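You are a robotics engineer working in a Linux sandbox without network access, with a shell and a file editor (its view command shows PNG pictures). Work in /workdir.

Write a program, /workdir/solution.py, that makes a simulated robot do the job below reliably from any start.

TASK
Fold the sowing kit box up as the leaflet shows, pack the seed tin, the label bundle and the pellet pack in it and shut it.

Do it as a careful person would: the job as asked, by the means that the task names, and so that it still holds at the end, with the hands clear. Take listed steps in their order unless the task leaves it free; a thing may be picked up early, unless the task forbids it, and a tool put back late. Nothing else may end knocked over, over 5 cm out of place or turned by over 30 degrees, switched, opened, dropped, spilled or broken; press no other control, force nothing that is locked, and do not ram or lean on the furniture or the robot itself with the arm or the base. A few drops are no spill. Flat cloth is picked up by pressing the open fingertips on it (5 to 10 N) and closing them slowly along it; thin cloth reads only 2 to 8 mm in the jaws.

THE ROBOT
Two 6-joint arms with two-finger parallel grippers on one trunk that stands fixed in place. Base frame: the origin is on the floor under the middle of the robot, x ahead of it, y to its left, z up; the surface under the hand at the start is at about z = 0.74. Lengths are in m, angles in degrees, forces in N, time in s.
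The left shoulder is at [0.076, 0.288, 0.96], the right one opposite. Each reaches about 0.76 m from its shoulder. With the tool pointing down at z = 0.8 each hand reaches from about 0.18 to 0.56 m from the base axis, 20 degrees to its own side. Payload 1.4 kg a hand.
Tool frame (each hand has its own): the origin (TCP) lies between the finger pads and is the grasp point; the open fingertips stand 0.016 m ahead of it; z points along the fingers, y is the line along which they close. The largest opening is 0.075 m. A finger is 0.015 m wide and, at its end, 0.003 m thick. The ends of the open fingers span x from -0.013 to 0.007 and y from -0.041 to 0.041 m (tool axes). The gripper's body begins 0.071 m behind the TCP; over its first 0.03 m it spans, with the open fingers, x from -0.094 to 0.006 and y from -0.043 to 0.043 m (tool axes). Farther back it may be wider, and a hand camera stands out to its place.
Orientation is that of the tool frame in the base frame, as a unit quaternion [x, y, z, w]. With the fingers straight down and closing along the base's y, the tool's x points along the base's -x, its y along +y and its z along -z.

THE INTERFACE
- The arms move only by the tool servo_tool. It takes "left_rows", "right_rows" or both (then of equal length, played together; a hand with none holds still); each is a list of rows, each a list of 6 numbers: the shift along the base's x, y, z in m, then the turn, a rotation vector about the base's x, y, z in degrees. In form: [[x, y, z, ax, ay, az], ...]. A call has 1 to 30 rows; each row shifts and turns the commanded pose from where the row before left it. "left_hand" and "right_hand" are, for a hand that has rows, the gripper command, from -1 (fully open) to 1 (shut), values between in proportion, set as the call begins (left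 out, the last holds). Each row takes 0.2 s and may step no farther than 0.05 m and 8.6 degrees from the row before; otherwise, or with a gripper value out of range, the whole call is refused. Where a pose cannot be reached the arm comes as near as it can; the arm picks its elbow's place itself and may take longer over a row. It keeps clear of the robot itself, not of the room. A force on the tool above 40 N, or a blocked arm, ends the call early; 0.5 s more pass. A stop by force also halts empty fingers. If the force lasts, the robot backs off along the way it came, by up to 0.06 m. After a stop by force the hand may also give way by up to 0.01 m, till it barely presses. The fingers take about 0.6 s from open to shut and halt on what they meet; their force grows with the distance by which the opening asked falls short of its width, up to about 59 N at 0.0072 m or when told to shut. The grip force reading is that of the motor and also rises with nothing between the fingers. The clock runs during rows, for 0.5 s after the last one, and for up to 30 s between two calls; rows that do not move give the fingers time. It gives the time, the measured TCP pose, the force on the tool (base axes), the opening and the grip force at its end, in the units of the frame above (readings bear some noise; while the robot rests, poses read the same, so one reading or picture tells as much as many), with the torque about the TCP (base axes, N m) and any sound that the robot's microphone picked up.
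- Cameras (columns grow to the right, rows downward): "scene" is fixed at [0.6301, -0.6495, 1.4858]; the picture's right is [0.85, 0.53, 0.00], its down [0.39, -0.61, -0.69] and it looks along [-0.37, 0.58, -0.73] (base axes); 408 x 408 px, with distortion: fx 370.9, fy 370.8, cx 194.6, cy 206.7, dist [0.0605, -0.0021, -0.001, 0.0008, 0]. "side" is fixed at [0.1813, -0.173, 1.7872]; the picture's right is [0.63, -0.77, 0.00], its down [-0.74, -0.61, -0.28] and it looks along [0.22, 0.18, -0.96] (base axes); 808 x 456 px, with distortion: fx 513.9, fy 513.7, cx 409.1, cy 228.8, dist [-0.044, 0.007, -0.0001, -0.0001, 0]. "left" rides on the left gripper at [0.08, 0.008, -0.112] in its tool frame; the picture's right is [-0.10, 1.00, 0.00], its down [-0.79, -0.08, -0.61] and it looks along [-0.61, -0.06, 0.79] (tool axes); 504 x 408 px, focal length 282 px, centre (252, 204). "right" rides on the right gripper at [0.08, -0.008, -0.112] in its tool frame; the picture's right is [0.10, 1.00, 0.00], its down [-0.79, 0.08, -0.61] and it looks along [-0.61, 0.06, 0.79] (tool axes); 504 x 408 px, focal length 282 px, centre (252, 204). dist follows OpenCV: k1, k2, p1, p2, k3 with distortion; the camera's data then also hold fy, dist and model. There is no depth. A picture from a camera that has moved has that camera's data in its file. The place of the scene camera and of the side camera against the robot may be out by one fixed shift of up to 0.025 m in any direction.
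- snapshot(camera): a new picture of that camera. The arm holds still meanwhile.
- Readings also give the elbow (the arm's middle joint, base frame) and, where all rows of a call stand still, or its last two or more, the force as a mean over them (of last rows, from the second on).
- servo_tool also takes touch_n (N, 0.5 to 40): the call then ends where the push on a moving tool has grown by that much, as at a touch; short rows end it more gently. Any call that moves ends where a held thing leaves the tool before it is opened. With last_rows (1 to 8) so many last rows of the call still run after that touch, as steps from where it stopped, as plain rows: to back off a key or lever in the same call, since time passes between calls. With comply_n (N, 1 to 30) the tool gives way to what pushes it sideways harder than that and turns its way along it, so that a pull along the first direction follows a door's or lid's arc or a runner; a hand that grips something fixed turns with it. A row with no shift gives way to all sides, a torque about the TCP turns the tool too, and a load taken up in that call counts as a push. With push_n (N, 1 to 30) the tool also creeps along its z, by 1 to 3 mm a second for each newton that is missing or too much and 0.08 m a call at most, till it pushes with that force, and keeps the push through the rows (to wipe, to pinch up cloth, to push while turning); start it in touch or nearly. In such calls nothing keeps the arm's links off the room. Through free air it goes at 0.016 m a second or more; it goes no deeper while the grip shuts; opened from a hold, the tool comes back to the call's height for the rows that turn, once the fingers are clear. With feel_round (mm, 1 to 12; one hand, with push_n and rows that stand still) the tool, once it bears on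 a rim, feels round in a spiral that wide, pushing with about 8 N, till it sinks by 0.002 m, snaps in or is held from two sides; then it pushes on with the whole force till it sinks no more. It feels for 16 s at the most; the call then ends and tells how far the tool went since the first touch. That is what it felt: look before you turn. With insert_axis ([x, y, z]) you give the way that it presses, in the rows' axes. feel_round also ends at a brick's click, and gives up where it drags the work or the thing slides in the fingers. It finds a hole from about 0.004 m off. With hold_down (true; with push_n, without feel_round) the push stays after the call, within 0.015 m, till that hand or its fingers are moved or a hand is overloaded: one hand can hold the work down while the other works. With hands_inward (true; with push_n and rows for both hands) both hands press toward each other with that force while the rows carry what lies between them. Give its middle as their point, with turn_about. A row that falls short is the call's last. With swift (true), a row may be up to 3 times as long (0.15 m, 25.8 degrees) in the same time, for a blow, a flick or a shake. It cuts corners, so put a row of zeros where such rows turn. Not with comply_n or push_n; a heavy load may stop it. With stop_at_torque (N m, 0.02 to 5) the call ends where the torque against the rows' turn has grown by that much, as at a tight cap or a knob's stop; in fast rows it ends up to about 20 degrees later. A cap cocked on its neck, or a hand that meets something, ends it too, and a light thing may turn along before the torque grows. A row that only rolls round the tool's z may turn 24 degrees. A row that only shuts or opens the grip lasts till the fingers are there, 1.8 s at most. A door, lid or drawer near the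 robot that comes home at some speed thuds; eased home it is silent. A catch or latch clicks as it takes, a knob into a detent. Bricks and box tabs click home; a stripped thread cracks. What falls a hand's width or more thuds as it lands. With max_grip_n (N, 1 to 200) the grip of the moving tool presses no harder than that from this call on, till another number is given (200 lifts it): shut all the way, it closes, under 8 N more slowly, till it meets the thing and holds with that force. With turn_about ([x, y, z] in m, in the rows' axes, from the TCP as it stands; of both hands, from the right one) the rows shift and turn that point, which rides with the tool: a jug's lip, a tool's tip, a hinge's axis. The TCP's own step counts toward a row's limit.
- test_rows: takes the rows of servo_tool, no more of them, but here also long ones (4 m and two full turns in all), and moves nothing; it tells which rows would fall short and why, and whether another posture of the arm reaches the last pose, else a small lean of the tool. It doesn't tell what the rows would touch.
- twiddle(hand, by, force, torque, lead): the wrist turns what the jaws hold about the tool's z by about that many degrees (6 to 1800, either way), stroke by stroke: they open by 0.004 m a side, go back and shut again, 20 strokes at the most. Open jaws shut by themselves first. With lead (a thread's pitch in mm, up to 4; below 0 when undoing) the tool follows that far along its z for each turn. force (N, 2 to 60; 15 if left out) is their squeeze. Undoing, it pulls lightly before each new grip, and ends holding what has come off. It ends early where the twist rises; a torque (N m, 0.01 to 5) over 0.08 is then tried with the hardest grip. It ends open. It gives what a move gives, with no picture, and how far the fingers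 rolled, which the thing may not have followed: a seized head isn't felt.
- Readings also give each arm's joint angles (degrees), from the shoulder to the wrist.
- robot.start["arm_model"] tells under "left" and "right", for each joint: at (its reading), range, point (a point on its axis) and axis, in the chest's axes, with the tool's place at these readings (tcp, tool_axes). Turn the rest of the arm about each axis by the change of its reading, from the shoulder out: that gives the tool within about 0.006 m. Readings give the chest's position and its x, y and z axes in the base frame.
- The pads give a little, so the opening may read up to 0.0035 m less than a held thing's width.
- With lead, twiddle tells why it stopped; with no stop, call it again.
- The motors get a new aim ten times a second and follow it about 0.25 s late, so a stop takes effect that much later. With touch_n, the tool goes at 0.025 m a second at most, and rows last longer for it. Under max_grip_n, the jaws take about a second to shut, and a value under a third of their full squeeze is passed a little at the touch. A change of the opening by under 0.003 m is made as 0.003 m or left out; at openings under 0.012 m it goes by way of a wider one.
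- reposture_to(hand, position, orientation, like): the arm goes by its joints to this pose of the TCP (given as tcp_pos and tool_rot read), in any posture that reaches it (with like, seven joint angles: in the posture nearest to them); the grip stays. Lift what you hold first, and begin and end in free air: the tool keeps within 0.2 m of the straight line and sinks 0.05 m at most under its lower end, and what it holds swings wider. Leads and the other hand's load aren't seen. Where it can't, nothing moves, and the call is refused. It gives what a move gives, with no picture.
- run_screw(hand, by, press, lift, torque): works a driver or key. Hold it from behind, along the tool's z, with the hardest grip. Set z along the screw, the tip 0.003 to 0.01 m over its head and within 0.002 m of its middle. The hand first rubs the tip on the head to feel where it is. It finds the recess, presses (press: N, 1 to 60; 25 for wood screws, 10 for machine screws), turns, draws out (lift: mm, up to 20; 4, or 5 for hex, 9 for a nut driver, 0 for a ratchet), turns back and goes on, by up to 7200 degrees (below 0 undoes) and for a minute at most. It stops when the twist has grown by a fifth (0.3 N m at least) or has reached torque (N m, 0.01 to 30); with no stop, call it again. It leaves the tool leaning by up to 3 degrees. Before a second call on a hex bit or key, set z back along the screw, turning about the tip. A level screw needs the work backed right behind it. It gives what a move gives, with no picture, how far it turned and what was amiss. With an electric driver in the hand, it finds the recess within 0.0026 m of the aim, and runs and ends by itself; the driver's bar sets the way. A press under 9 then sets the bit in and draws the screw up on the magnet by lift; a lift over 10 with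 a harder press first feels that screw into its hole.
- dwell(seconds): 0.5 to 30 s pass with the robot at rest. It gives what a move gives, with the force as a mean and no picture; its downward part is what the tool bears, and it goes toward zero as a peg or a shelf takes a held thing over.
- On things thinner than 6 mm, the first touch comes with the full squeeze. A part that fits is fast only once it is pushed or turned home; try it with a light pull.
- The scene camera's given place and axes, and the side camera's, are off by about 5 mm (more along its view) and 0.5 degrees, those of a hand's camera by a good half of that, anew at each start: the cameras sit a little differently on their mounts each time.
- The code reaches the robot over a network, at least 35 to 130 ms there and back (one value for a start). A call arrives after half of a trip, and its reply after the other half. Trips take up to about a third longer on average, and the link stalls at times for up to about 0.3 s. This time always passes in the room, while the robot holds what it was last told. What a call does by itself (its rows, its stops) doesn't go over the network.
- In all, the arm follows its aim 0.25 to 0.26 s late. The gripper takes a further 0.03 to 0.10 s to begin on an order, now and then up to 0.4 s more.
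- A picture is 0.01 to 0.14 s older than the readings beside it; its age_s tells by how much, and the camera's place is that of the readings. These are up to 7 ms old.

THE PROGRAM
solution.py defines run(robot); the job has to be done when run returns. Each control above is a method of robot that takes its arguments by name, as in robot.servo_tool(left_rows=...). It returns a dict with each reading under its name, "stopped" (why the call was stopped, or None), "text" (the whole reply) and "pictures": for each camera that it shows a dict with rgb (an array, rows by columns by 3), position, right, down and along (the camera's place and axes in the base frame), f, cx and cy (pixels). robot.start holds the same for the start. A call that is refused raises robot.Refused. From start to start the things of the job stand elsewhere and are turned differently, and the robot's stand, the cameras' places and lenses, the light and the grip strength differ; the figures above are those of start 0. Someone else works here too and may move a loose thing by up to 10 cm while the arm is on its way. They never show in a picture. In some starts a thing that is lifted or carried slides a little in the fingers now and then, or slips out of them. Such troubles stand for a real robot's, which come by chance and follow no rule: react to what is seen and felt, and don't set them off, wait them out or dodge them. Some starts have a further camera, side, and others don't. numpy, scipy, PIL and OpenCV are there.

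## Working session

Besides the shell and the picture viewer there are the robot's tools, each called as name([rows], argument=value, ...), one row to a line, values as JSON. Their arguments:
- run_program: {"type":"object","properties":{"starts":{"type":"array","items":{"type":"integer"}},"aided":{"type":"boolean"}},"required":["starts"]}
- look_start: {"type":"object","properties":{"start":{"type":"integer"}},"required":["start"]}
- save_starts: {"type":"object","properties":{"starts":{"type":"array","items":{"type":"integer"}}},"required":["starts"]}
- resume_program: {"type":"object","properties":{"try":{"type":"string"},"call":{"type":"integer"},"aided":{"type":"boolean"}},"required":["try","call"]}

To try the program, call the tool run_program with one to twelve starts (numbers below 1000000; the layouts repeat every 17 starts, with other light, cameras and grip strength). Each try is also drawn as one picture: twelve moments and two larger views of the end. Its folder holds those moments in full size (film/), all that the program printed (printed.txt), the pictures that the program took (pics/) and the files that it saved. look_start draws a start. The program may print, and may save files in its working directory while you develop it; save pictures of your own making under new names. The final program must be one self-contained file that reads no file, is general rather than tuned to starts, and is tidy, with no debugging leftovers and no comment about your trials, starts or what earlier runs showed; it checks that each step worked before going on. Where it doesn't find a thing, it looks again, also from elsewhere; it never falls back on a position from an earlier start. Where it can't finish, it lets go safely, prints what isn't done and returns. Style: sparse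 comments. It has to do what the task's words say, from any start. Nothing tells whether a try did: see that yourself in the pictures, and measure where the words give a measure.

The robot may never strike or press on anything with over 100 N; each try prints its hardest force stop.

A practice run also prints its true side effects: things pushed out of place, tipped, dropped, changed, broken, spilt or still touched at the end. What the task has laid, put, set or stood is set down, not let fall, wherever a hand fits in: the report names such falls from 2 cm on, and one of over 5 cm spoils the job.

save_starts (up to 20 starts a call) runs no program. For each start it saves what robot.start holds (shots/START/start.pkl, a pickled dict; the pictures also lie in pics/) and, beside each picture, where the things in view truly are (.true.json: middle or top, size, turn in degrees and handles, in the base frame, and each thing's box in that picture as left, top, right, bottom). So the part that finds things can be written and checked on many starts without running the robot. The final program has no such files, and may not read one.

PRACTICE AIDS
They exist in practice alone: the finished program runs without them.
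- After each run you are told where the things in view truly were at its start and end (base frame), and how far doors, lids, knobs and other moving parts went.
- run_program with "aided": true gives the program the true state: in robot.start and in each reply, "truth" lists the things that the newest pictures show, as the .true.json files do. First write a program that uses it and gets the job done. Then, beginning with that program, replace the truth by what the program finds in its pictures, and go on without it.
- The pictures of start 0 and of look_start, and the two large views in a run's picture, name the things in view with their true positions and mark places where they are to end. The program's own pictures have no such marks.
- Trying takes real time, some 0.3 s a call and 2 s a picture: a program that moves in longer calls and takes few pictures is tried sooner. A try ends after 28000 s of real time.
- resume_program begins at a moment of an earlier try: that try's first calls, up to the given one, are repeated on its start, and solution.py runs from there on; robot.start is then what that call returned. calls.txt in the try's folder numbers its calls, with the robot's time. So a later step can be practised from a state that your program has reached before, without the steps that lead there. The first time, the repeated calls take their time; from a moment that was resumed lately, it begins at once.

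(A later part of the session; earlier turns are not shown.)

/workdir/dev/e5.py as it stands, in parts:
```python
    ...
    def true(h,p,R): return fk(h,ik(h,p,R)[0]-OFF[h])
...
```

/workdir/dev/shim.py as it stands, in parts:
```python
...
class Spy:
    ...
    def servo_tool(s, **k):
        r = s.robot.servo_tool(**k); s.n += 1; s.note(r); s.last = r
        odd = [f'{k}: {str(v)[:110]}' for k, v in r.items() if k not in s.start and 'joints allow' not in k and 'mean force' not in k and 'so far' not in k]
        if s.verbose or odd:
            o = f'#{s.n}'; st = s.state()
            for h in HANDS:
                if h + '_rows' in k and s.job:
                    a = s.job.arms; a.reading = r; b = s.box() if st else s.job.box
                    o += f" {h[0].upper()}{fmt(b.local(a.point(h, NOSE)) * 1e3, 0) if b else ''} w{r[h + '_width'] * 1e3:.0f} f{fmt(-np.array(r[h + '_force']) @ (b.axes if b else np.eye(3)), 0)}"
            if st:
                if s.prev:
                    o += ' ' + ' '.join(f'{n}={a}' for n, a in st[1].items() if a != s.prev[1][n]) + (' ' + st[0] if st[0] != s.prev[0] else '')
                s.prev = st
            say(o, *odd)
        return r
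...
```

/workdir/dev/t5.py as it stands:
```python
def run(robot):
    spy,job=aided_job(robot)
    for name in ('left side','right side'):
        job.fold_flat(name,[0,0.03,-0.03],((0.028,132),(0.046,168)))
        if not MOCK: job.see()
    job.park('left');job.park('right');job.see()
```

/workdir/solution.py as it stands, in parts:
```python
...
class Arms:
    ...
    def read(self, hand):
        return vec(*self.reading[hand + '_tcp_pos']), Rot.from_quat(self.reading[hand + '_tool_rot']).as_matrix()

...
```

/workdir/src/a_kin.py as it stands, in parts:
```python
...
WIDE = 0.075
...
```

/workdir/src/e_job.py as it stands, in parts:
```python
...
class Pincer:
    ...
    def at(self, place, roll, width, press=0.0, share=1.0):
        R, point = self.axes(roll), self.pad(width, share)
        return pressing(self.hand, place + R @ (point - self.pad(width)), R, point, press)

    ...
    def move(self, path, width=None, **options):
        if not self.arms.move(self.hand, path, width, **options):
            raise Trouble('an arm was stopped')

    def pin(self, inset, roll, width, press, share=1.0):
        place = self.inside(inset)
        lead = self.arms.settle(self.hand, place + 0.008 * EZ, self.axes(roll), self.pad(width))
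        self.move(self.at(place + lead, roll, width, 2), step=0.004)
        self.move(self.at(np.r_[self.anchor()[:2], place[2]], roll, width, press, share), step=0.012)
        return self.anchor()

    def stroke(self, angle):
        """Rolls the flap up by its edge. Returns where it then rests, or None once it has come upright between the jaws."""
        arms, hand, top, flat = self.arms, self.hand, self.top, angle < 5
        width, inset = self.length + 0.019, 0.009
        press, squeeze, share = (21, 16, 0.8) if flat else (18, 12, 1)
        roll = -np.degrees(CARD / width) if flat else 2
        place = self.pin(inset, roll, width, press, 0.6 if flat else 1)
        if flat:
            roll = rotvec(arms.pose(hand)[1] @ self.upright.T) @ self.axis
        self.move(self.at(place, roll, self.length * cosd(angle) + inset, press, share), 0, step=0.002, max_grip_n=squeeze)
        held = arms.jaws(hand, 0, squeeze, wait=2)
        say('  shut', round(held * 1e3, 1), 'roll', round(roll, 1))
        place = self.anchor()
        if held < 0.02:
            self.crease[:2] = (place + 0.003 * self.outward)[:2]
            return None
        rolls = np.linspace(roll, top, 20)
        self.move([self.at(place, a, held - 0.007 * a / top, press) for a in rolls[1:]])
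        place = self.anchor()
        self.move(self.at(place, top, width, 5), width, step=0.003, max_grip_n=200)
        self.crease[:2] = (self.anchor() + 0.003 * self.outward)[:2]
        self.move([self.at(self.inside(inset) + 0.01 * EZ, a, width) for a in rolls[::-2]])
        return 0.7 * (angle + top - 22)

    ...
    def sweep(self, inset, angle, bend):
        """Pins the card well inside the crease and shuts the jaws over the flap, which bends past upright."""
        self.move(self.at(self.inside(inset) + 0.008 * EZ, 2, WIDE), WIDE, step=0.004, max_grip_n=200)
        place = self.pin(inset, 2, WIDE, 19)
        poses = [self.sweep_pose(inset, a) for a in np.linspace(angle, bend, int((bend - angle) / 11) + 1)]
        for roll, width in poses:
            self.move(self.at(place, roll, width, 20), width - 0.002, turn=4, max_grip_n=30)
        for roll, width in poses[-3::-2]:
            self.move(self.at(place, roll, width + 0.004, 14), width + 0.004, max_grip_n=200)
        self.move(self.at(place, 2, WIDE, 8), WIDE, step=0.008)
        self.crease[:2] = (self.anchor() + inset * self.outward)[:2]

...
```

```bash
cd /workdir; cat > dev/dry.py <<'E'
import sys,pickle,json,glob,os
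import numpy as np
from scipy.spatial.transform import Rotation as Rot
src=open('/workdir/solution.py').read()
s=int(sys.argv[1]) if len(sys.argv)>1 else 0
seen=set()
class Mock:
    class Refused(Exception): pass
    def __init__(m):
        m.start=pickle.load(open(f'/workdir/shots/{s}/start.pkl','rb'));th={}
        for f in glob.glob(f'/workdir/shots/{s}/pics/*.true.json'):
            for t in json.load(open(f))['things']: th[t['name']]=t
        m.start['truth']=list(th.values());m.r={k:v for k,v in m.start.items()};m.n=0
        m.aim={h:(np.array(m.r[h+'_tcp_pos']),Rot.from_quat(m.r[h+'_tool_rot']).as_matrix()) for h in('left','right')}
    def servo_tool(m,**k):
        m.n+=1;r=dict(m.r)
        for h in('left','right'):
            if h+'_rows' not in k: continue
            if h+'_hand' in k: r[h+'_width']=max((1-k[h+'_hand'])/2*0.075,0.0) if k[h+'_hand']<1 or k.get('max_grip_n',200)==200 else 0.003
            p,R=m.aim[h]
            for row in k[h+'_rows']:
                assert np.linalg.norm(row[:3])<=0.05 and np.linalg.norm(row[3:])<=8.6
                p=p+row[:3];R=Rot.from_rotvec(row[3:],degrees=True).as_matrix()@R
                q,mg=G['ik'](h,p,R)
                if mg<0 and (m.n,h) not in seen: seen.add((m.n,h));print('row out of reach, call',m.n,h,np.round(q),round(mg,1))
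            m.aim[h]=p,R;off=G['OFF0'][h] if 'OFF0' in G else 0;qa=q+off;qt=qa.copy()
            tips=np.array([[0.0015,sg*(r[h+'_width']/2+0.001),0.016] for sg in(1,-1)]);F=np.zeros(2)
            for it in range(200):
                pp,RR=G['fk'](h,qt);z=(pp+tips@RR.T)[:,2]
                if it==0 and z.min()>0.743: break
                F=np.maximum(F+(0.743-z)*60,0)
                qt=0.5*qt+0.5*(qa+np.degrees(sum(G['jacobian'](h,qt,t)[2]*f for t,f in zip(tips,F))/G['STIFFNESS']))
            pp,RR=G['fk'](h,qt-off);r[h+'_tcp_pos']=list(pp);r[h+'_tool_rot']=list(Rot.from_matrix(RR).as_quat());r[h+'_force']=[0,0,F.sum()]
            r[h+'_grip_force']=10
        m.r=r;return r
    def snapshot(m,camera): m.n+=1;return {'stopped':None,'pictures':{camera:m.start['pictures'][camera]},'truth':m.start['truth']}
    def dwell(m,seconds): m.n+=1;return m.r
os.makedirs('/tmp/dry',exist_ok=True);os.chdir('/tmp/dry')
G={'__name__':'sol','MOCK':True};exec(compile(src,'solution.py','exec'),G);m=Mock();G['run'](m);print('dry ok, calls',m.n)
E
./mk dev/t5.py; grep -v 'err' /tmp/dry/out.txt | cut -c1-80 | head -50
```

```text
dry ok, calls 92
== box 406 93 16.3 
pincer left side left -1 -20 -0.03 42
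#2 R[-172 -445 244] w75 f[0 0 0]
#3 L[-107 -35 75] w68 f[0 0 0] 
#4 L[-107 -35 11] w68 f[0 0 0] 
#5 L[-110 -36 4] w68 f[0 0 -3] 
#6 L[-119 -38 3] w68 f[0 0 -21] 
#7 L[-126 -39 3] w3 f[0 0 -21] 
#8 L[-126 -39 3] w3 f[0 0 -21] 
#9 L[-126 -39 3] w3 f[0 0 -21] 
  shut 3.0 roll -0.0
#10 L[-137 -39 14] w75 f[0 0 0] 
#11 L[-137 -39 14] w75 f[0 0 0] 
#12 L[-139 -37 5] w75 f[0 0 -1] 
#13 L[-141 -36 5] w75 f[0 0 -18] 
#14 L[-136 -39 4] w62 f[0 0 -19] 
#15 L[-134 -39 6] w58 f[0 0 -19] 
#16 L[-130 -39 8] w53 f[0 0 -19] 
#17 L[-126 -39 10] w48 f[0 0 -19] 
#18 L[-122 -40 11] w43 f[0 0 -19] 
#19 L[-117 -40 11] w37 f[0 0 -19] 
#20 L[-113 -41 11] w31 f[0 0 -20] 
#21 L[-109 -42 11] w24 f[0 0 -20] 
#22 L[-106 -42 10] w19 f[0 0 -20] 
#23 L[-116 -39 13] w37 f[0 0 -14] 
#24 L[-124 -39 12] w49 f[0 0 -14] 
#25 L[-132 -38 9] w59 f[0 0 -14] 
#26 L[-138 -38 4] w68 f[0 0 -14] 
#27 L[-141 -37 4] w75 f[0 0 -8] 
#28 L[-123 -37 14] w75 f[0 0 0] 
#29 L[-123 -37 14] w75 f[0 0 0] 
#30 L[-125 -35 5] w75 f[0 0 -1] 
#31 L[-127 -34 5] w75 f[0 0 -18] 
#32 L[-122 -37 5] w62 f[0 0 -19] 
#33 L[-119 -37 9] w58 f[0 0 -19] 
#34 L[-113 -38 12] w53 f[0 0 -19] 
#35 L[-107 -39 14] w47 f[0 0 -19] 
#36 L[-101 -40 15] w40 f[0 0 -20] 
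#37 L[-97 -40 14] w32 f[0 0 -20] 
#38 L[-94 -40 12] w26 f[0 0 -20] 
#39 L[-92 -40 9] w19 f[0 0 -20] 
#40 L[-90 -40 7] w11 f[0 0 -20] 
#41 L[-98 -38 14] w32 f[0 0 -14] 
#42 L[-105 -38 17] w46 f[0 0 -14] 
#43 L[-115 -37 13] w59 f[0 0 -14] 
#44 L[-124 -36 5] w68 f[0 0 -14] 
#45 L[-127 -35 4] w75 f[0 0 -8] 
#46 L[-127 -35 74] w75 f[0 0 0] 
pincer right side left 1 0 -0.03 54
#47 L[107 30 73] w68 f[0 0 0] 
```

run_program(starts=[0], aided=true)

```text
start 0: the program crashed; ended at 19 s after 11 calls; force stops 1, the hardest at 40 N; side effects: none; picture: runs/029_start0/film.png
truly, at the start (base frame, m): sowing kit box middle [0.406, 0.093, 0.741], turned 16.0 degrees; seed tin middle [0.613, -0.158, 0.75], turned 118.0 degrees; sowing kit box inside top [0.406, 0.094, 0.743], turned 16.0 degrees; label bundle middle [0.431, -0.2, 0.749], turned -17.0 degrees; pellet pack middle [0.342, -0.332, 0.75], turned -178.0 degrees; sowing kit box left side middle [0.305, 0.063, 0.741], turned to -0.0 degrees (shut 90.0, open 0.0); sowing kit box left back ear middle [0.277, 0.159, 0.741], turned to 0.0 degrees (shut 90.0, open 0.0); sowing kit box left front ear middle [0.334, -0.036, 0.741], turned to -0.0 degrees (shut 90.0, open 0.0); sowing kit box back wall middle [0.378, 0.189, 0.741], turned to -0.0 degrees (shut 90.0, open 0.0); sowing kit box front wall middle [0.435, -0.004, 0.741], turned to -0.0 degrees (shut 90.0, open 0.0); sowing kit box wall top middle [0.442, -0.03, 0.741], turned to -0.0 degrees (shut 90.0, open 0.0); sowing kit box inner wall middle [0.45, -0.056, 0.741], turned to 0.0 degrees (shut 90.0, open 0.0); sowing kit box right side middle [0.508, 0.122, 0.741], turned to -0.0 degrees (shut 90.0, open 0.0); sowing kit box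 left lid wing middle [0.258, 0.257, 0.741], turned to 0.0 degrees (shut 90.0, open 0.0); sowing kit box lid middle [0.351, 0.281, 0.741], turned to 0.0 degrees (shut 90.0, open 0.0); sowing kit box right back ear middle [0.479, 0.218, 0.741], turned to 0.0 degrees (shut 90.0, open 0.0)
truly, at the end (base frame, m): sowing kit box middle [0.404, 0.092, 0.741], turned 16.0 degrees; seed tin middle [0.613, -0.158, 0.75], turned 118.0 degrees; sowing kit box inside top [0.404, 0.093, 0.743], turned 16.0 degrees; label bundle middle [0.431, -0.2, 0.749], turned -17.0 degrees; pellet pack middle [0.342, -0.332, 0.75], turned -178.0 degrees; sowing kit box left side middle [0.303, 0.062, 0.746], turned to 10.0 degrees (shut 90.0, open 0.0); sowing kit box left front ear middle [0.332, -0.036, 0.746], turned to 0.1 degrees (shut 90.0, open 0.0); sowing kit box front wall middle [0.433, -0.005, 0.742], turned to 0.3 degrees (shut 90.0, open 0.0); sowing kit box left back ear middle [0.275, 0.158, 0.746], turned to 0.1 degrees (shut 90.0, open 0.0); sowing kit box wall top middle [0.44, -0.031, 0.742], turned to -0.0 degrees (shut 90.0, open 0.0); sowing kit box back wall middle [0.376, 0.188, 0.742], turned to 0.1 degrees (shut 90.0, open 0.0); sowing kit box inner wall middle [0.448, -0.057, 0.742], turned to -0.0 degrees (shut 90.0, open 0.0); sowing kit box right side middle [0.506, 0.121, 0.741], turned to -0.0 degrees (shut 90.0, open 0.0); sowing kit box right front ear middle [0.534, 0.023, 0.742], turned to 0.0 degrees (shut 90.0, open 0.0); sowing kit box left lid wing middle [0.257, 0.256, 0.742], turned to 0.0 degrees (shut 90.0, open 0.0); sowing kit box right back ear middle [0.477, 0.218, 0.742], turned to 0.0 degrees (shut 90.0, open 0.0)
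truly, parts that move: sowing kit box left side turns from 90 (shut) to 0 (open) degrees: -0 at the start, -0 to 10 on the way, 10 at the end; sowing kit box left back ear turns from 90 (shut) to 0 (open) degrees: 0 at the start, 0 to 0.1 on the way, 0.1 at the end; sowing kit box left front ear turns from 90 (shut) to 0 (open) degrees: -0 at the start, -0 to 0.1 on the way, 0.1 at the end; sowing kit box back wall turns from 90 (shut) to 0 (open) degrees: -0 at the start, -0 to 0.1 on the way, 0.1 at the end; sowing kit box front wall turns from 90 (shut) to 0 (open) degrees: -0 at the start, -0 to 0.3 on the way, 0.3 at the end; sowing kit box wall top turns from 90 (shut) to 0 (open) degrees: -0 at the start, -0 to -0 on the way, -0 at the end; sowing kit box inner wall turns from 90 (shut) to 0 (open) degrees: 0 at the start, 0 to 0 on the way, -0 at the end; sowing kit box right side turns from 90 (shut) to 0 (open) degrees: -0 at the start, -0 to -0 on the way, -0 at the end
Traceback (most recent call last):
  File "solution.py", line 896, in run
    job.fold_flat(name,[0,0.03,-0.03],((0.028,132),(0.046,168)))
    ~~~~~~~~~~~~~^^^^^^^^^^^^^^^^^^^^^^^^^^^^^^^^^^^^^^^^^^^^^^^
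  File "solution.py", line 621, in fold_flat
    angle = pincer.stroke(angle)
  File "solution.py", line 494, in stroke
    self.move([self.at(place, a, held - 0.007 * a / top, press) for a in rolls[1:]])
    ~~~~~~~~~^^^^^^^^^^^^^^^^^^^^^^^^^^^^^^^^^^^^^^^^^^^^^^^^^^^^^^^^^^^^^^^^^^^^^^^
  File "solution.py", line 468, in move
    raise Trouble('an arm was stopped')
<run_path>.Trouble: an arm was stopped
```

```bash
cd /workdir; ./o | cut -c1-250; tail -12 runs/029_start0/calls.txt | cut -c1-400
```

```text
== box 406 93 16.3 
pincer left side left -1 -20 -0.03 42
#2 R[-172 -446 243] w75 f[-0 1 -0]
#3 L[-107 -35 74] w68 f[-1 2 0] 
#4 L[-107 -36 13] w68 f[1 -0 -1] 
#5 L[-107 -36 12] w68 f[-0 1 -1] 
#6 L[-109 -33 6] w68 f[0 -1 -4] 
#7 L[-113 -29 3] w68 f[-1 -0 -20] 
#8 L[-105 -28 3] w53 f[1 1 -20]  box 403 91 16.1
#9 L[-105 -28 3] w53 f[1 0 -20] 
#10 L[-105 -28 3] w53 f[1 0 -20] 
  shut 52.9 roll -1.8
#11 L[-104 -30 20] w45 f[-0 -0 0] LS=10 box 404 92 16.2 stopped in row 15 (left hand): the force on the tool passed its limit at 40 N (the readings are from after the stop); the commanded pose is n
1 0.1 s snapshot
2 2.7 s servo_tool
3 6.2 s servo_tool
4 7.8 s servo_tool
5 8.7 s servo_tool
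6 10.2 s servo_tool
7 12.0 s servo_tool
8 13.5 s servo_tool
9 14.5 s servo_tool
10 15.4 s servo_tool
11 18.9 s servo_tool
```

```bash
cd /workdir; python - <<'E'
s=open('src/e_job.py').read()
s=s.replace("(21, 16, 0.8) if flat else (18, 12, 1)","(19, 14, 0.8) if flat else (17, 11, 1)")
s=s.replace("self.move([self.at(place, a, held - 0.007 * a / top, press) for a in rolls[1:]])","self.move([self.at(place, a, held - 0.007 * a / top, 17) for a in rolls[1:]])")
s=s.replace("place = self.pin(inset, 2, WIDE, 19)","place = self.pin(inset, 2, WIDE, 18)").replace("self.at(place, roll, width, 20), width - 0.002","self.at(place, roll, width, 18), width - 0.002")
open('src/e_job.py','w').write(s)
E
sed -i 's/str(v)\[:110\]/str(v)[:90]/' dev/shim.py; ./mk dev/t5.py
```

```text
dry ok, calls 92
```

run_program(starts=[0], aided=true)

```text
start 0: the program crashed; ended at 145 s after 85 calls; force stops 0; side effects: kit box is still touched; kit box left side is still touched; picture: runs/030_start0/film.png
truly, at the start (base frame, m): sowing kit box middle [0.406, 0.093, 0.741], turned 16.0 degrees; seed tin middle [0.613, -0.158, 0.75], turned 118.0 degrees; sowing kit box inside top [0.406, 0.094, 0.743], turned 16.0 degrees; label bundle middle [0.431, -0.2, 0.749], turned -17.0 degrees; pellet pack middle [0.342, -0.332, 0.75], turned -178.0 degrees; sowing kit box left side middle [0.305, 0.063, 0.741], turned to -0.0 degrees (shut 90.0, open 0.0); sowing kit box left back ear middle [0.277, 0.159, 0.741], turned to 0.0 degrees (shut 90.0, open 0.0); sowing kit box left front ear middle [0.334, -0.036, 0.741], turned to -0.0 degrees (shut 90.0, open 0.0); sowing kit box back wall middle [0.378, 0.189, 0.741], turned to -0.0 degrees (shut 90.0, open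 0.0); sowing kit box front wall middle [0.435, -0.004, 0.741], turned to -0.0 degrees (shut 90.0, open 0.0); sowing kit box wall top middle [0.442, -0.03, 0.741], turned to -0.0 degrees (shut 90.0, open 0.0); sowing kit box inner wall middle [0.45, -0.056, 0.741], turned to 0.0 degrees (shut 90.0, open 0.0); sowing kit box right side middle [0.508, 0.122, 0.741], turned to -0.0 degrees (shut 90.0, open 0.0); sowing kit box left lid wing middle [0.258, 0.257, 0.741], turned to 0.0 degrees (shut 90.0, open 0.0); sowing kit box lid middle [0.351, 0.281, 0.741], turned to 0.0 degrees (shut 90.0, open 0.0); sowing kit box right back ear middle [0.479, 0.218, 0.741], turned to 0.0 degrees (shut 90.0, open 0.0)
truly, at the end (base frame, m): sowing kit box middle [0.396, 0.096, 0.743], turned 18.0 degrees; seed tin middle [0.613, -0.158, 0.75], turned 118.0 degrees; sowing kit box inside top [0.396, 0.098, 0.744], turned 18.0 degrees; label bundle middle [0.431, -0.2, 0.749], turned -17.0 degrees; pellet pack middle [0.342, -0.332, 0.75], turned -178.0 degrees; sowing kit box left side middle [0.321, 0.072, 0.768], turned to 94.9 degrees (shut 90.0, open 0.0); sowing kit box left front ear middle [0.352, -0.025, 0.768], turned to 0.0 degrees (shut 90.0, open 0.0); sowing kit box left back ear middle [0.29, 0.168, 0.768], turned to 0.0 degrees (shut 90.0, open 0.0); sowing kit box front wall middle [0.426, 0.0, 0.743], turned to 0.3 degrees (shut 90.0, open 0.0); sowing kit box back wall middle [0.366, 0.192, 0.743], turned to 0.3 degrees (shut 90.0, open 0.0); sowing kit box wall top middle [0.435, -0.026, 0.743], turned to -0.0 degrees (shut 90.0, open 0.0); sowing kit box inner wall middle [0.443, -0.052, 0.743], turned to -0.0 degrees (shut 90.0, open 0.0); sowing kit box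 right side middle [0.497, 0.128, 0.742], turned to 0.9 degrees (shut 90.0, open 0.0); sowing kit box left lid wing middle [0.245, 0.257, 0.744], turned to 0.1 degrees (shut 90.0, open 0.0); sowing kit box right front ear middle [0.528, 0.03, 0.742], turned to 0.2 degrees (shut 90.0, open 0.0); sowing kit box right back ear middle [0.466, 0.223, 0.742], turned to 0.3 degrees (shut 90.0, open 0.0)
truly, parts that move: sowing kit box left side turns from 90 (shut) to 0 (open) degrees: -0 at the start, -0 to 95.1 on the way, 94.9 at the end; sowing kit box left back ear turns from 90 (shut) to 0 (open) degrees: 0 at the start, 0 to 0 on the way, 0 at the end; sowing kit box left front ear turns from 90 (shut) to 0 (open) degrees: -0 at the start, -0 to -0 on the way, 0 at the end; sowing kit box back wall turns from 90 (shut) to 0 (open) degrees: -0 at the start, -0 to 0.3 on the way, 0.3 at the end; sowing kit box front wall turns from 90 (shut) to 0 (open) degrees: -0 at the start, -0 to 0.4 on the way, 0.3 at the end; sowing kit box wall top turns from 90 (shut) to 0 (open) degrees: -0 at the start, -0 to -0 on the way, -0 at the end; sowing kit box inner wall turns from 90 (shut) to 0 (open) degrees: 0 at the start, 0 to 0 on the way, -0 at the end; sowing kit box right side turns from 90 (shut) to 0 (open) degrees: -0 at the start, -0 to 0.9 on the way, 0.9 at the end
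Traceback (most recent call last):
  File "solution.py", line 896, in run
    job.fold_flat(name,[0,0.03,-0.03],((0.028,132),(0.046,168)))
    ~~~~~~~~~~~~~^^^^^^^^^^^^^^^^^^^^^^^^^^^^^^^^^^^^^^^^^^^^^^^
  File "solution.py", line 628, in fold_flat
    pincer.sweep(inset, angle, bend)
    ~~~~~~~~~~~~^^^^^^^^^^^^^^^^^^^^
  File "solution.py", line 518, in sweep
    self.move(self.at(place, roll, width, 18), width - 0.002, turn=4, max_grip_n=30)
    ~~~~~~~~~^^^^^^^^^^^^^^^^^^^^^^^^^^^^^^^^^^^^^^^^^^^^^^^^^^^^^^^^^^^^^^^^^^^^^^^
  File "solution.py", line 468, in move
    raise Trouble('an arm was stopped')
<run_path>.Trouble: an arm was stopped
```

```bash
cd /workdir; ./o | cut -c1-200
```

```text
== box 406 93 16.3 
pincer left side left -1 -20 -0.03 42
#2 R[-171 -446 244] w75 f[-1 1 -1]
#3 L[-107 -34 73] w68 f[1 -1 0] 
#4 L[-107 -36 12] w68 f[1 -0 -1] 
#5 L[-107 -35 12] w68 f[-0 -0 -1] 
#6 L[-109 -32 6] w68 f[1 -1 -5] 
#7 L[-110 -29 3] w68 f[-3 -1 -20] 
#8 L[-105 -27 3] w57 f[2 0 -20]  box 404 92 16.0
#9 L[-104 -27 3] w54 f[0 1 -18]  box 404 91 16.1
#10 L[-104 -27 3] w54 f[1 1 -20] 
  shut 54.0 roll -1.9
#11 L[-81 -27 3] w0 f[-0 -1 -12] LS=6 box 402 91 15.9
#12 L[-106 -27 29] w67 f[-1 -0 -6] 
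#13 L[-111 -26 15] w67 f[-2 1 1] 
#14 L[-112 -26 15] w67 f[1 -0 0] 
#15 L[-112 -27 14] w67 f[2 -1 -0] 
#16 L[-114 -26 8] w67 f[0 -0 -4] 
#17 L[-117 -24 6] w67 f[-0 -1 -19] 
#18 L[-108 -24 5] w50 f[-1 -0 -16]  box 400 90 15.1
#19 L[-107 -24 5] w48 f[-1 -0 -14] LS=7
#20 L[-107 -24 5] w48 f[-0 1 -16] 
  shut 47.7 roll 2
#21 L[-98 -24 18] w43 f[1 -1 -16] LS=46 box 401 91 15.2
#22 L[-108 -24 29] w67 f[-2 1 -6] LS=18 box 401 91 15.8
#23 L[-114 -22 16] w67 f[-1 0 0] 
#24 L[-114 -21 12] w67 f[1 0 -0] 
#25 L[-114 -23 14] w67 f[0 -1 1] 
#26 L[-113 -24 15] w67 f[0 0 -1] 
#27 L[-114 -22 9] w67 f[1 -1 -3] 
#28 L[-116 -20 6] w67 f[-0 1 -17] 
#29 L[-105 -19 5] w47 f[-0 2 -17]  box 399 90 15.2
#30 L[-106 -20 5] w47 f[-1 -0 -16] 
#31 L[-106 -20 5] w47 f[-1 0 -16] 
  shut 47.4 roll 2
#32 L[-96 -19 18] w41 f[2 -3 -18] LS=60 box 400 90 15.2
#33 L[-107 -21 29] w67 f[-1 1 -4] LS=28 box 400 91 15.1
#34 L[-112 -19 16] w68 f[-0 1 0] 
#35 L[-113 -18 13] w68 f[0 -1 -1] 
#36 L[-112 -20 15] w68 f[-1 -0 1] 
#37 L[-111 -22 15] w68 f[-1 -1 -0] 
#38 L[-113 -19 8] w68 f[0 -2 -3] 
#39 L[-114 -16 6] w68 f[1 -0 -16] 
#40 L[-104 -15 6] w45 f[-0 -1 -17]  box 398 90 15.0
#41 L[-104 -15 5] w45 f[-0 0 -16] 
#42 L[-104 -15 5] w45 f[0 -0 -15] 
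  shut 44.8 roll 2
#43 L[-95 -15 17] w40 f[1 -1 -18] LS=71 box 399 90 15.1
#44 L[-106 -16 29] w67 f[-1 0 -6] LS=33
#45 L[-112 -14 17] w67 f[-1 1 1]  box 399 90 15.0
#46 L[-113 -15 14] w67 f[-0 1 -1] 
#47 L[-112 -15 14] w67 f[0 -1 0] 
#48 L[-110 -17 16] w67 f[-0 -1 0] 
#49 L[-110 -17 16] w67 f[-1 -1 0] 
#50 L[-110 -17 15] w67 f[-0 -1 -1] 
#51 L[-112 -15 8] w67 f[-1 1 -5] 
#52 L[-114 -12 6] w67 f[1 2 -16] 
#53 L[-102 -11 6] w44 f[-0 1 -15]  box 396 89 14.8
#54 L[-103 -11 6] w44 f[-0 1 -15] 
#55 L[-103 -11 6] w44 f[-0 0 -15] 
  shut 44.4 roll 2
#56 L[-92 -11 18] w34 f[3 -0 -15] LS=79
#57 L[-106 -13 29] w68 f[-0 1 -3] LS=38 box 397 90 14.9
#58 L[-112 -11 17] w68 f[-1 -0 1] 
#59 L[-111 -11 14] w68 f[-1 0 0] 
#60 L[-111 -11 14] w68 f[-1 -1 -0] 
#61 L[-110 -14 16] w68 f[0 1 -0] 
#62 L[-109 -15 16] w68 f[-1 1 -0] 
#63 L[-110 -14 15] w68 f[-0 0 0] 
#64 L[-113 -11 8] w68 f[-0 -1 -4] 
#65 L[-116 -8 6] w68 f[0 -1 -18] 
#66 L[-103 -8 5] w40 f[1 -1 -16] LS=39 box 395 89 14.2
#67 L[-99 -8 5] w27 f[-3 -0 -14] LS=57 box 394 90 14.8
#68 L[-93 -9 5] w18 f[-1 -0 -16] LS=69 box 392 90 15.1
#69 L[-86 -8 5] w3 f[-3 2 -14] LS=87 box 389 90 16.2
#70 L[-86 -8 5] w2 f[-3 1 -14] LS=88
  shut 2.2 roll 2
#71 L[-106 -8 12] w75 f[-0 -0 1] LS=44 box 393 94 16.2
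#72 L[-106 -8 12] w75 f[1 0 1] 
#73 L[-103 -11 15] w75 f[-0 0 -0] 
#74 L[-101 -13 16] w75 f[2 -0 0] 
#75 L[-101 -12 15] w75 f[-0 0 0] 
#76 L[-103 -8 8] w75 f[1 -0 -5] 
#77 L[-106 -5 6] w75 f[-0 0 -19] 
#78 L[-101 -5 5] w65 f[1 0 -18]  box 392 94 16.1
#79 L[-96 -4 7] w57 f[1 -0 -18]  box 391 93 16.1
#80 L[-93 -5 9] w53 f[0 0 -16] LS=47 box 391 93 16.0
#81 L[-94 -5 11] w48 f[1 0 -16] LS=52 box 393 94 16.2
#82 L[-95 -4 12] w42 f[1 -1 -16] LS=57 box 395 95 16.8
#83 L[-97 -4 13] w37 f[1 1 -17] LS=62 box 397 97 16.9
#84 L[-94 -4 17] w32 f[2 -1 -18] LS=73
#85 L[-90 -3 18] w24 f[-1 0 -1] LS=95 RS=1 box 395 96 17.8 tilt1 stopped in row 1 (left hand): the held thing left the tool; the commanded pose is now the measured one
```

```bash
cd /workdir; cat dev/top.py dev/lf.py; ls pics; python - <<'E'
import json,glob
for s in range(17):
    th={}
    for f in glob.glob(f'shots/{s}/pics/*.true.json'):
        for t in json.load(open(f))['things']: th[t['name']]=t
    print(s,[ (n.split()[-1],th[n]['centre'][:2],th[n]['yaw']) for n in ('sowing kit box','seed tin','label bundle','pellet pack') if n in th], [n for n in th if 'sowing' not in n and n not in('seed tin','label bundle','pellet pack')], len(glob.glob(f'shots/{s}/pics/*side.png')))
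E
```

```text
import sys;sys.path.insert(0,'dev')
from fit0 import *
res=0.0035
tiles=[]
for s in range(17):
    st=pickle.load(open(f'shots/{s}/start.pkl','rb'));p=st['pictures']['side'];t,R=campose(p)
    xs=np.arange(0.95,0.0,-res);ys=np.arange(0.7,-0.5,-res)
    Y,X=np.meshgrid(ys,xs);P=np.c_[X.ravel(),Y.ravel(),np.full(X.size,0.74)]
    uv=project(p,P,t,R)-0.5
    o=cv2.remap(p['rgb'],uv[:,0].reshape(X.shape).astype('f4'),uv[:,1].reshape(X.shape).astype('f4'),cv2.INTER_LINEAR)
    for x in (0.2,0.4,0.6):
        for y in (-0.3,0,0.3): cv2.circle(o,(int((0.7-y)/res),int((0.95-x)/res)),2,(255,0,0),-1)
    cv2.putText(o,str(s),(4,18),0,0.6,(255,255,0),2);tiles.append(o)
tiles+= [tiles[0]*0]*3
Image.fromarray(np.vstack([np.hstack(tiles[i*5:i*5+5]) for i in range(4)])).save('pics/m.png')
import sys;sys.path.insert(0,'dev')
from fit0 import *
st=pickle.load(open('shots/0/start.pkl','rb'))
def ray(p,u,v):
    t,R=campose(p);K=np.array([[p['f'],0,p['cx']],[0,p.get('fy',p['f']),p['cy']],[0,0,1]])
    x=cv2.undistortPoints(np.array([[[u,v]]],float),K,np.array(p['dist']))[0,0];return t,R@np.r_[x,1]
def onz(p,u,v,z=0.74):
    t,d=ray(p,u,v);return t+d*(z-t[2])/d[2]
S=st['pictures']['side'];C=st['pictures']['scene']
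a=onz(S,329.5,102);b=onz(S,498,182);print(a,b,np.linalg.norm(a-b),onz(C,321,263.5),onz(C,340,157))
al=(a-b)/np.linalg.norm(a-b);t,d=ray(S,556,56);k=((b-t)@al)/(d@al);top=t+k*d;print(top,np.linalg.norm((top-b)[:2]),np.degrees(np.arctan2(np.linalg.norm((top-b)[:2]),top[2]-.74)))
m.png
m1.png
m2.png
0 [('box', [0.406, 0.093], 16.0), ('tin', [0.613, -0.158], 118.0), ('bundle', [0.431, -0.2], -17.0), ('pack', [0.342, -0.332], -178.0)] [] 1
1 [('box', [0.385, 0.115], 43.0), ('tin', [0.519, -0.279], 110.0), ('bundle', [0.606, -0.052], 156.0), ('pack', [0.474, -0.129], -116.0)] [] 1
2 [('box', [0.368, 0.241], -3.0), ('tin', [0.505, -0.062], -78.0), ('bundle', [0.299, -0.031], 66.0), ('pack', [0.428, -0.035], 77.0)] [] 1
3 [('box', [0.325, 0.219], -14.0), ('tin', [0.45, -0.058], 179.0), ('bundle', [0.359, -0.134], -114.0), ('pack', [0.453, -0.212], 128.0)] [] 1
4 [('box', [0.396, 0.126], -4.0), ('tin', [0.64, -0.06], 154.0), ('bundle', [0.54, -0.19], 154.0), ('pack', [0.535, -0.094], -54.0)] [] 1
5 [('box', [0.418, 0.25], -11.0), ('tin', [0.501, -0.011], 158.0), ('bundle', [0.571, -0.135], -155.0), ('pack', [0.341, -0.144], 63.0)] [] 1
6 [('box', [0.45, 0.149], -21.0), ('tin', [0.719, -0.104], 8.0), ('bundle', [0.641, -0.238], 179.0), ('pack', [0.483, -0.146], -46.0)] [] 1
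7 [('box', [0.413, 0.3], 27.0), ('tin', [0.537, -0.134], -30.0), ('bundle', [0.623, -0.007], 121.0), ('pack', [0.453, 0.057], -16.0)] [] 1
8 [('box', [0.313, 0.242], -22.0), ('tin', [0.494, 0.183], 12.0), ('bundle', [0.395, -0.089], 75.0), ('pack', [0.293, -0.036], -24.0)] [] 1
9 [('box', [0.43, 0.21], -15.0), ('tin', [0.527, -0.131], -91.0), ('bundle', [0.298, -0.073], 77.0), ('pack', [0.44, -0.049], 77.0)] [] 1
10 [('box', [0.456, 0.175], 2.0), ('tin', [0.634, -0.216], -161.0), ('bundle', [0.637, 0.006], 128.0), ('pack', [0.499, -0.116], -159.0)] [] 1
11 [('box', [0.496, 0.133], 13.0), ('tin', [0.539, -0.292], -161.0), ('bundle', [0.597, -0.148], 162.0), ('pack', [0.469, -0.144], -174.0)] [] 1
12 [('box', [0.374, 0.121], 2.0), ('tin', [0.378, -0.208], -127.0), ('bundle', [0.566, -0.202], 37.0), ('pack', [0.691, -0.197], 155.0)] [] 1
13 [('box', [0.459, 0.148], 18.0), ('tin', [0.531, -0.086], 12.0), ('bundle', [0.753, -0.137], -131.0), ('pack', [0.559, -0.287], -12.0)] [] 1
14 [('box', [0.335, 0.244], 11.0), ('tin', [0.469, 0.04], 39.0), ('bundle', [0.56, 0.085], 89.0), ('pack', [0.301, -0.016], 167.0)] [] 1
15 [('box', [0.383, 0.103], -13.0), ('tin', [0.293, -0.179], -11.0), ('bundle', [0.535, -0.165], -136.0), ('pack', [0.424, -0.254], 29.0)] [] 1
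16 [('box', [0.342, 0.128], 167.0), ('tin', [0.546, -0.12], -90.0), ('bundle', [0.344, -0.275], 112.0), ('pack', [0.564, -0.232], 14.0)] [] 1
```

```bash
cd /workdir; python dev/top.py
```

```text
(no output)
```

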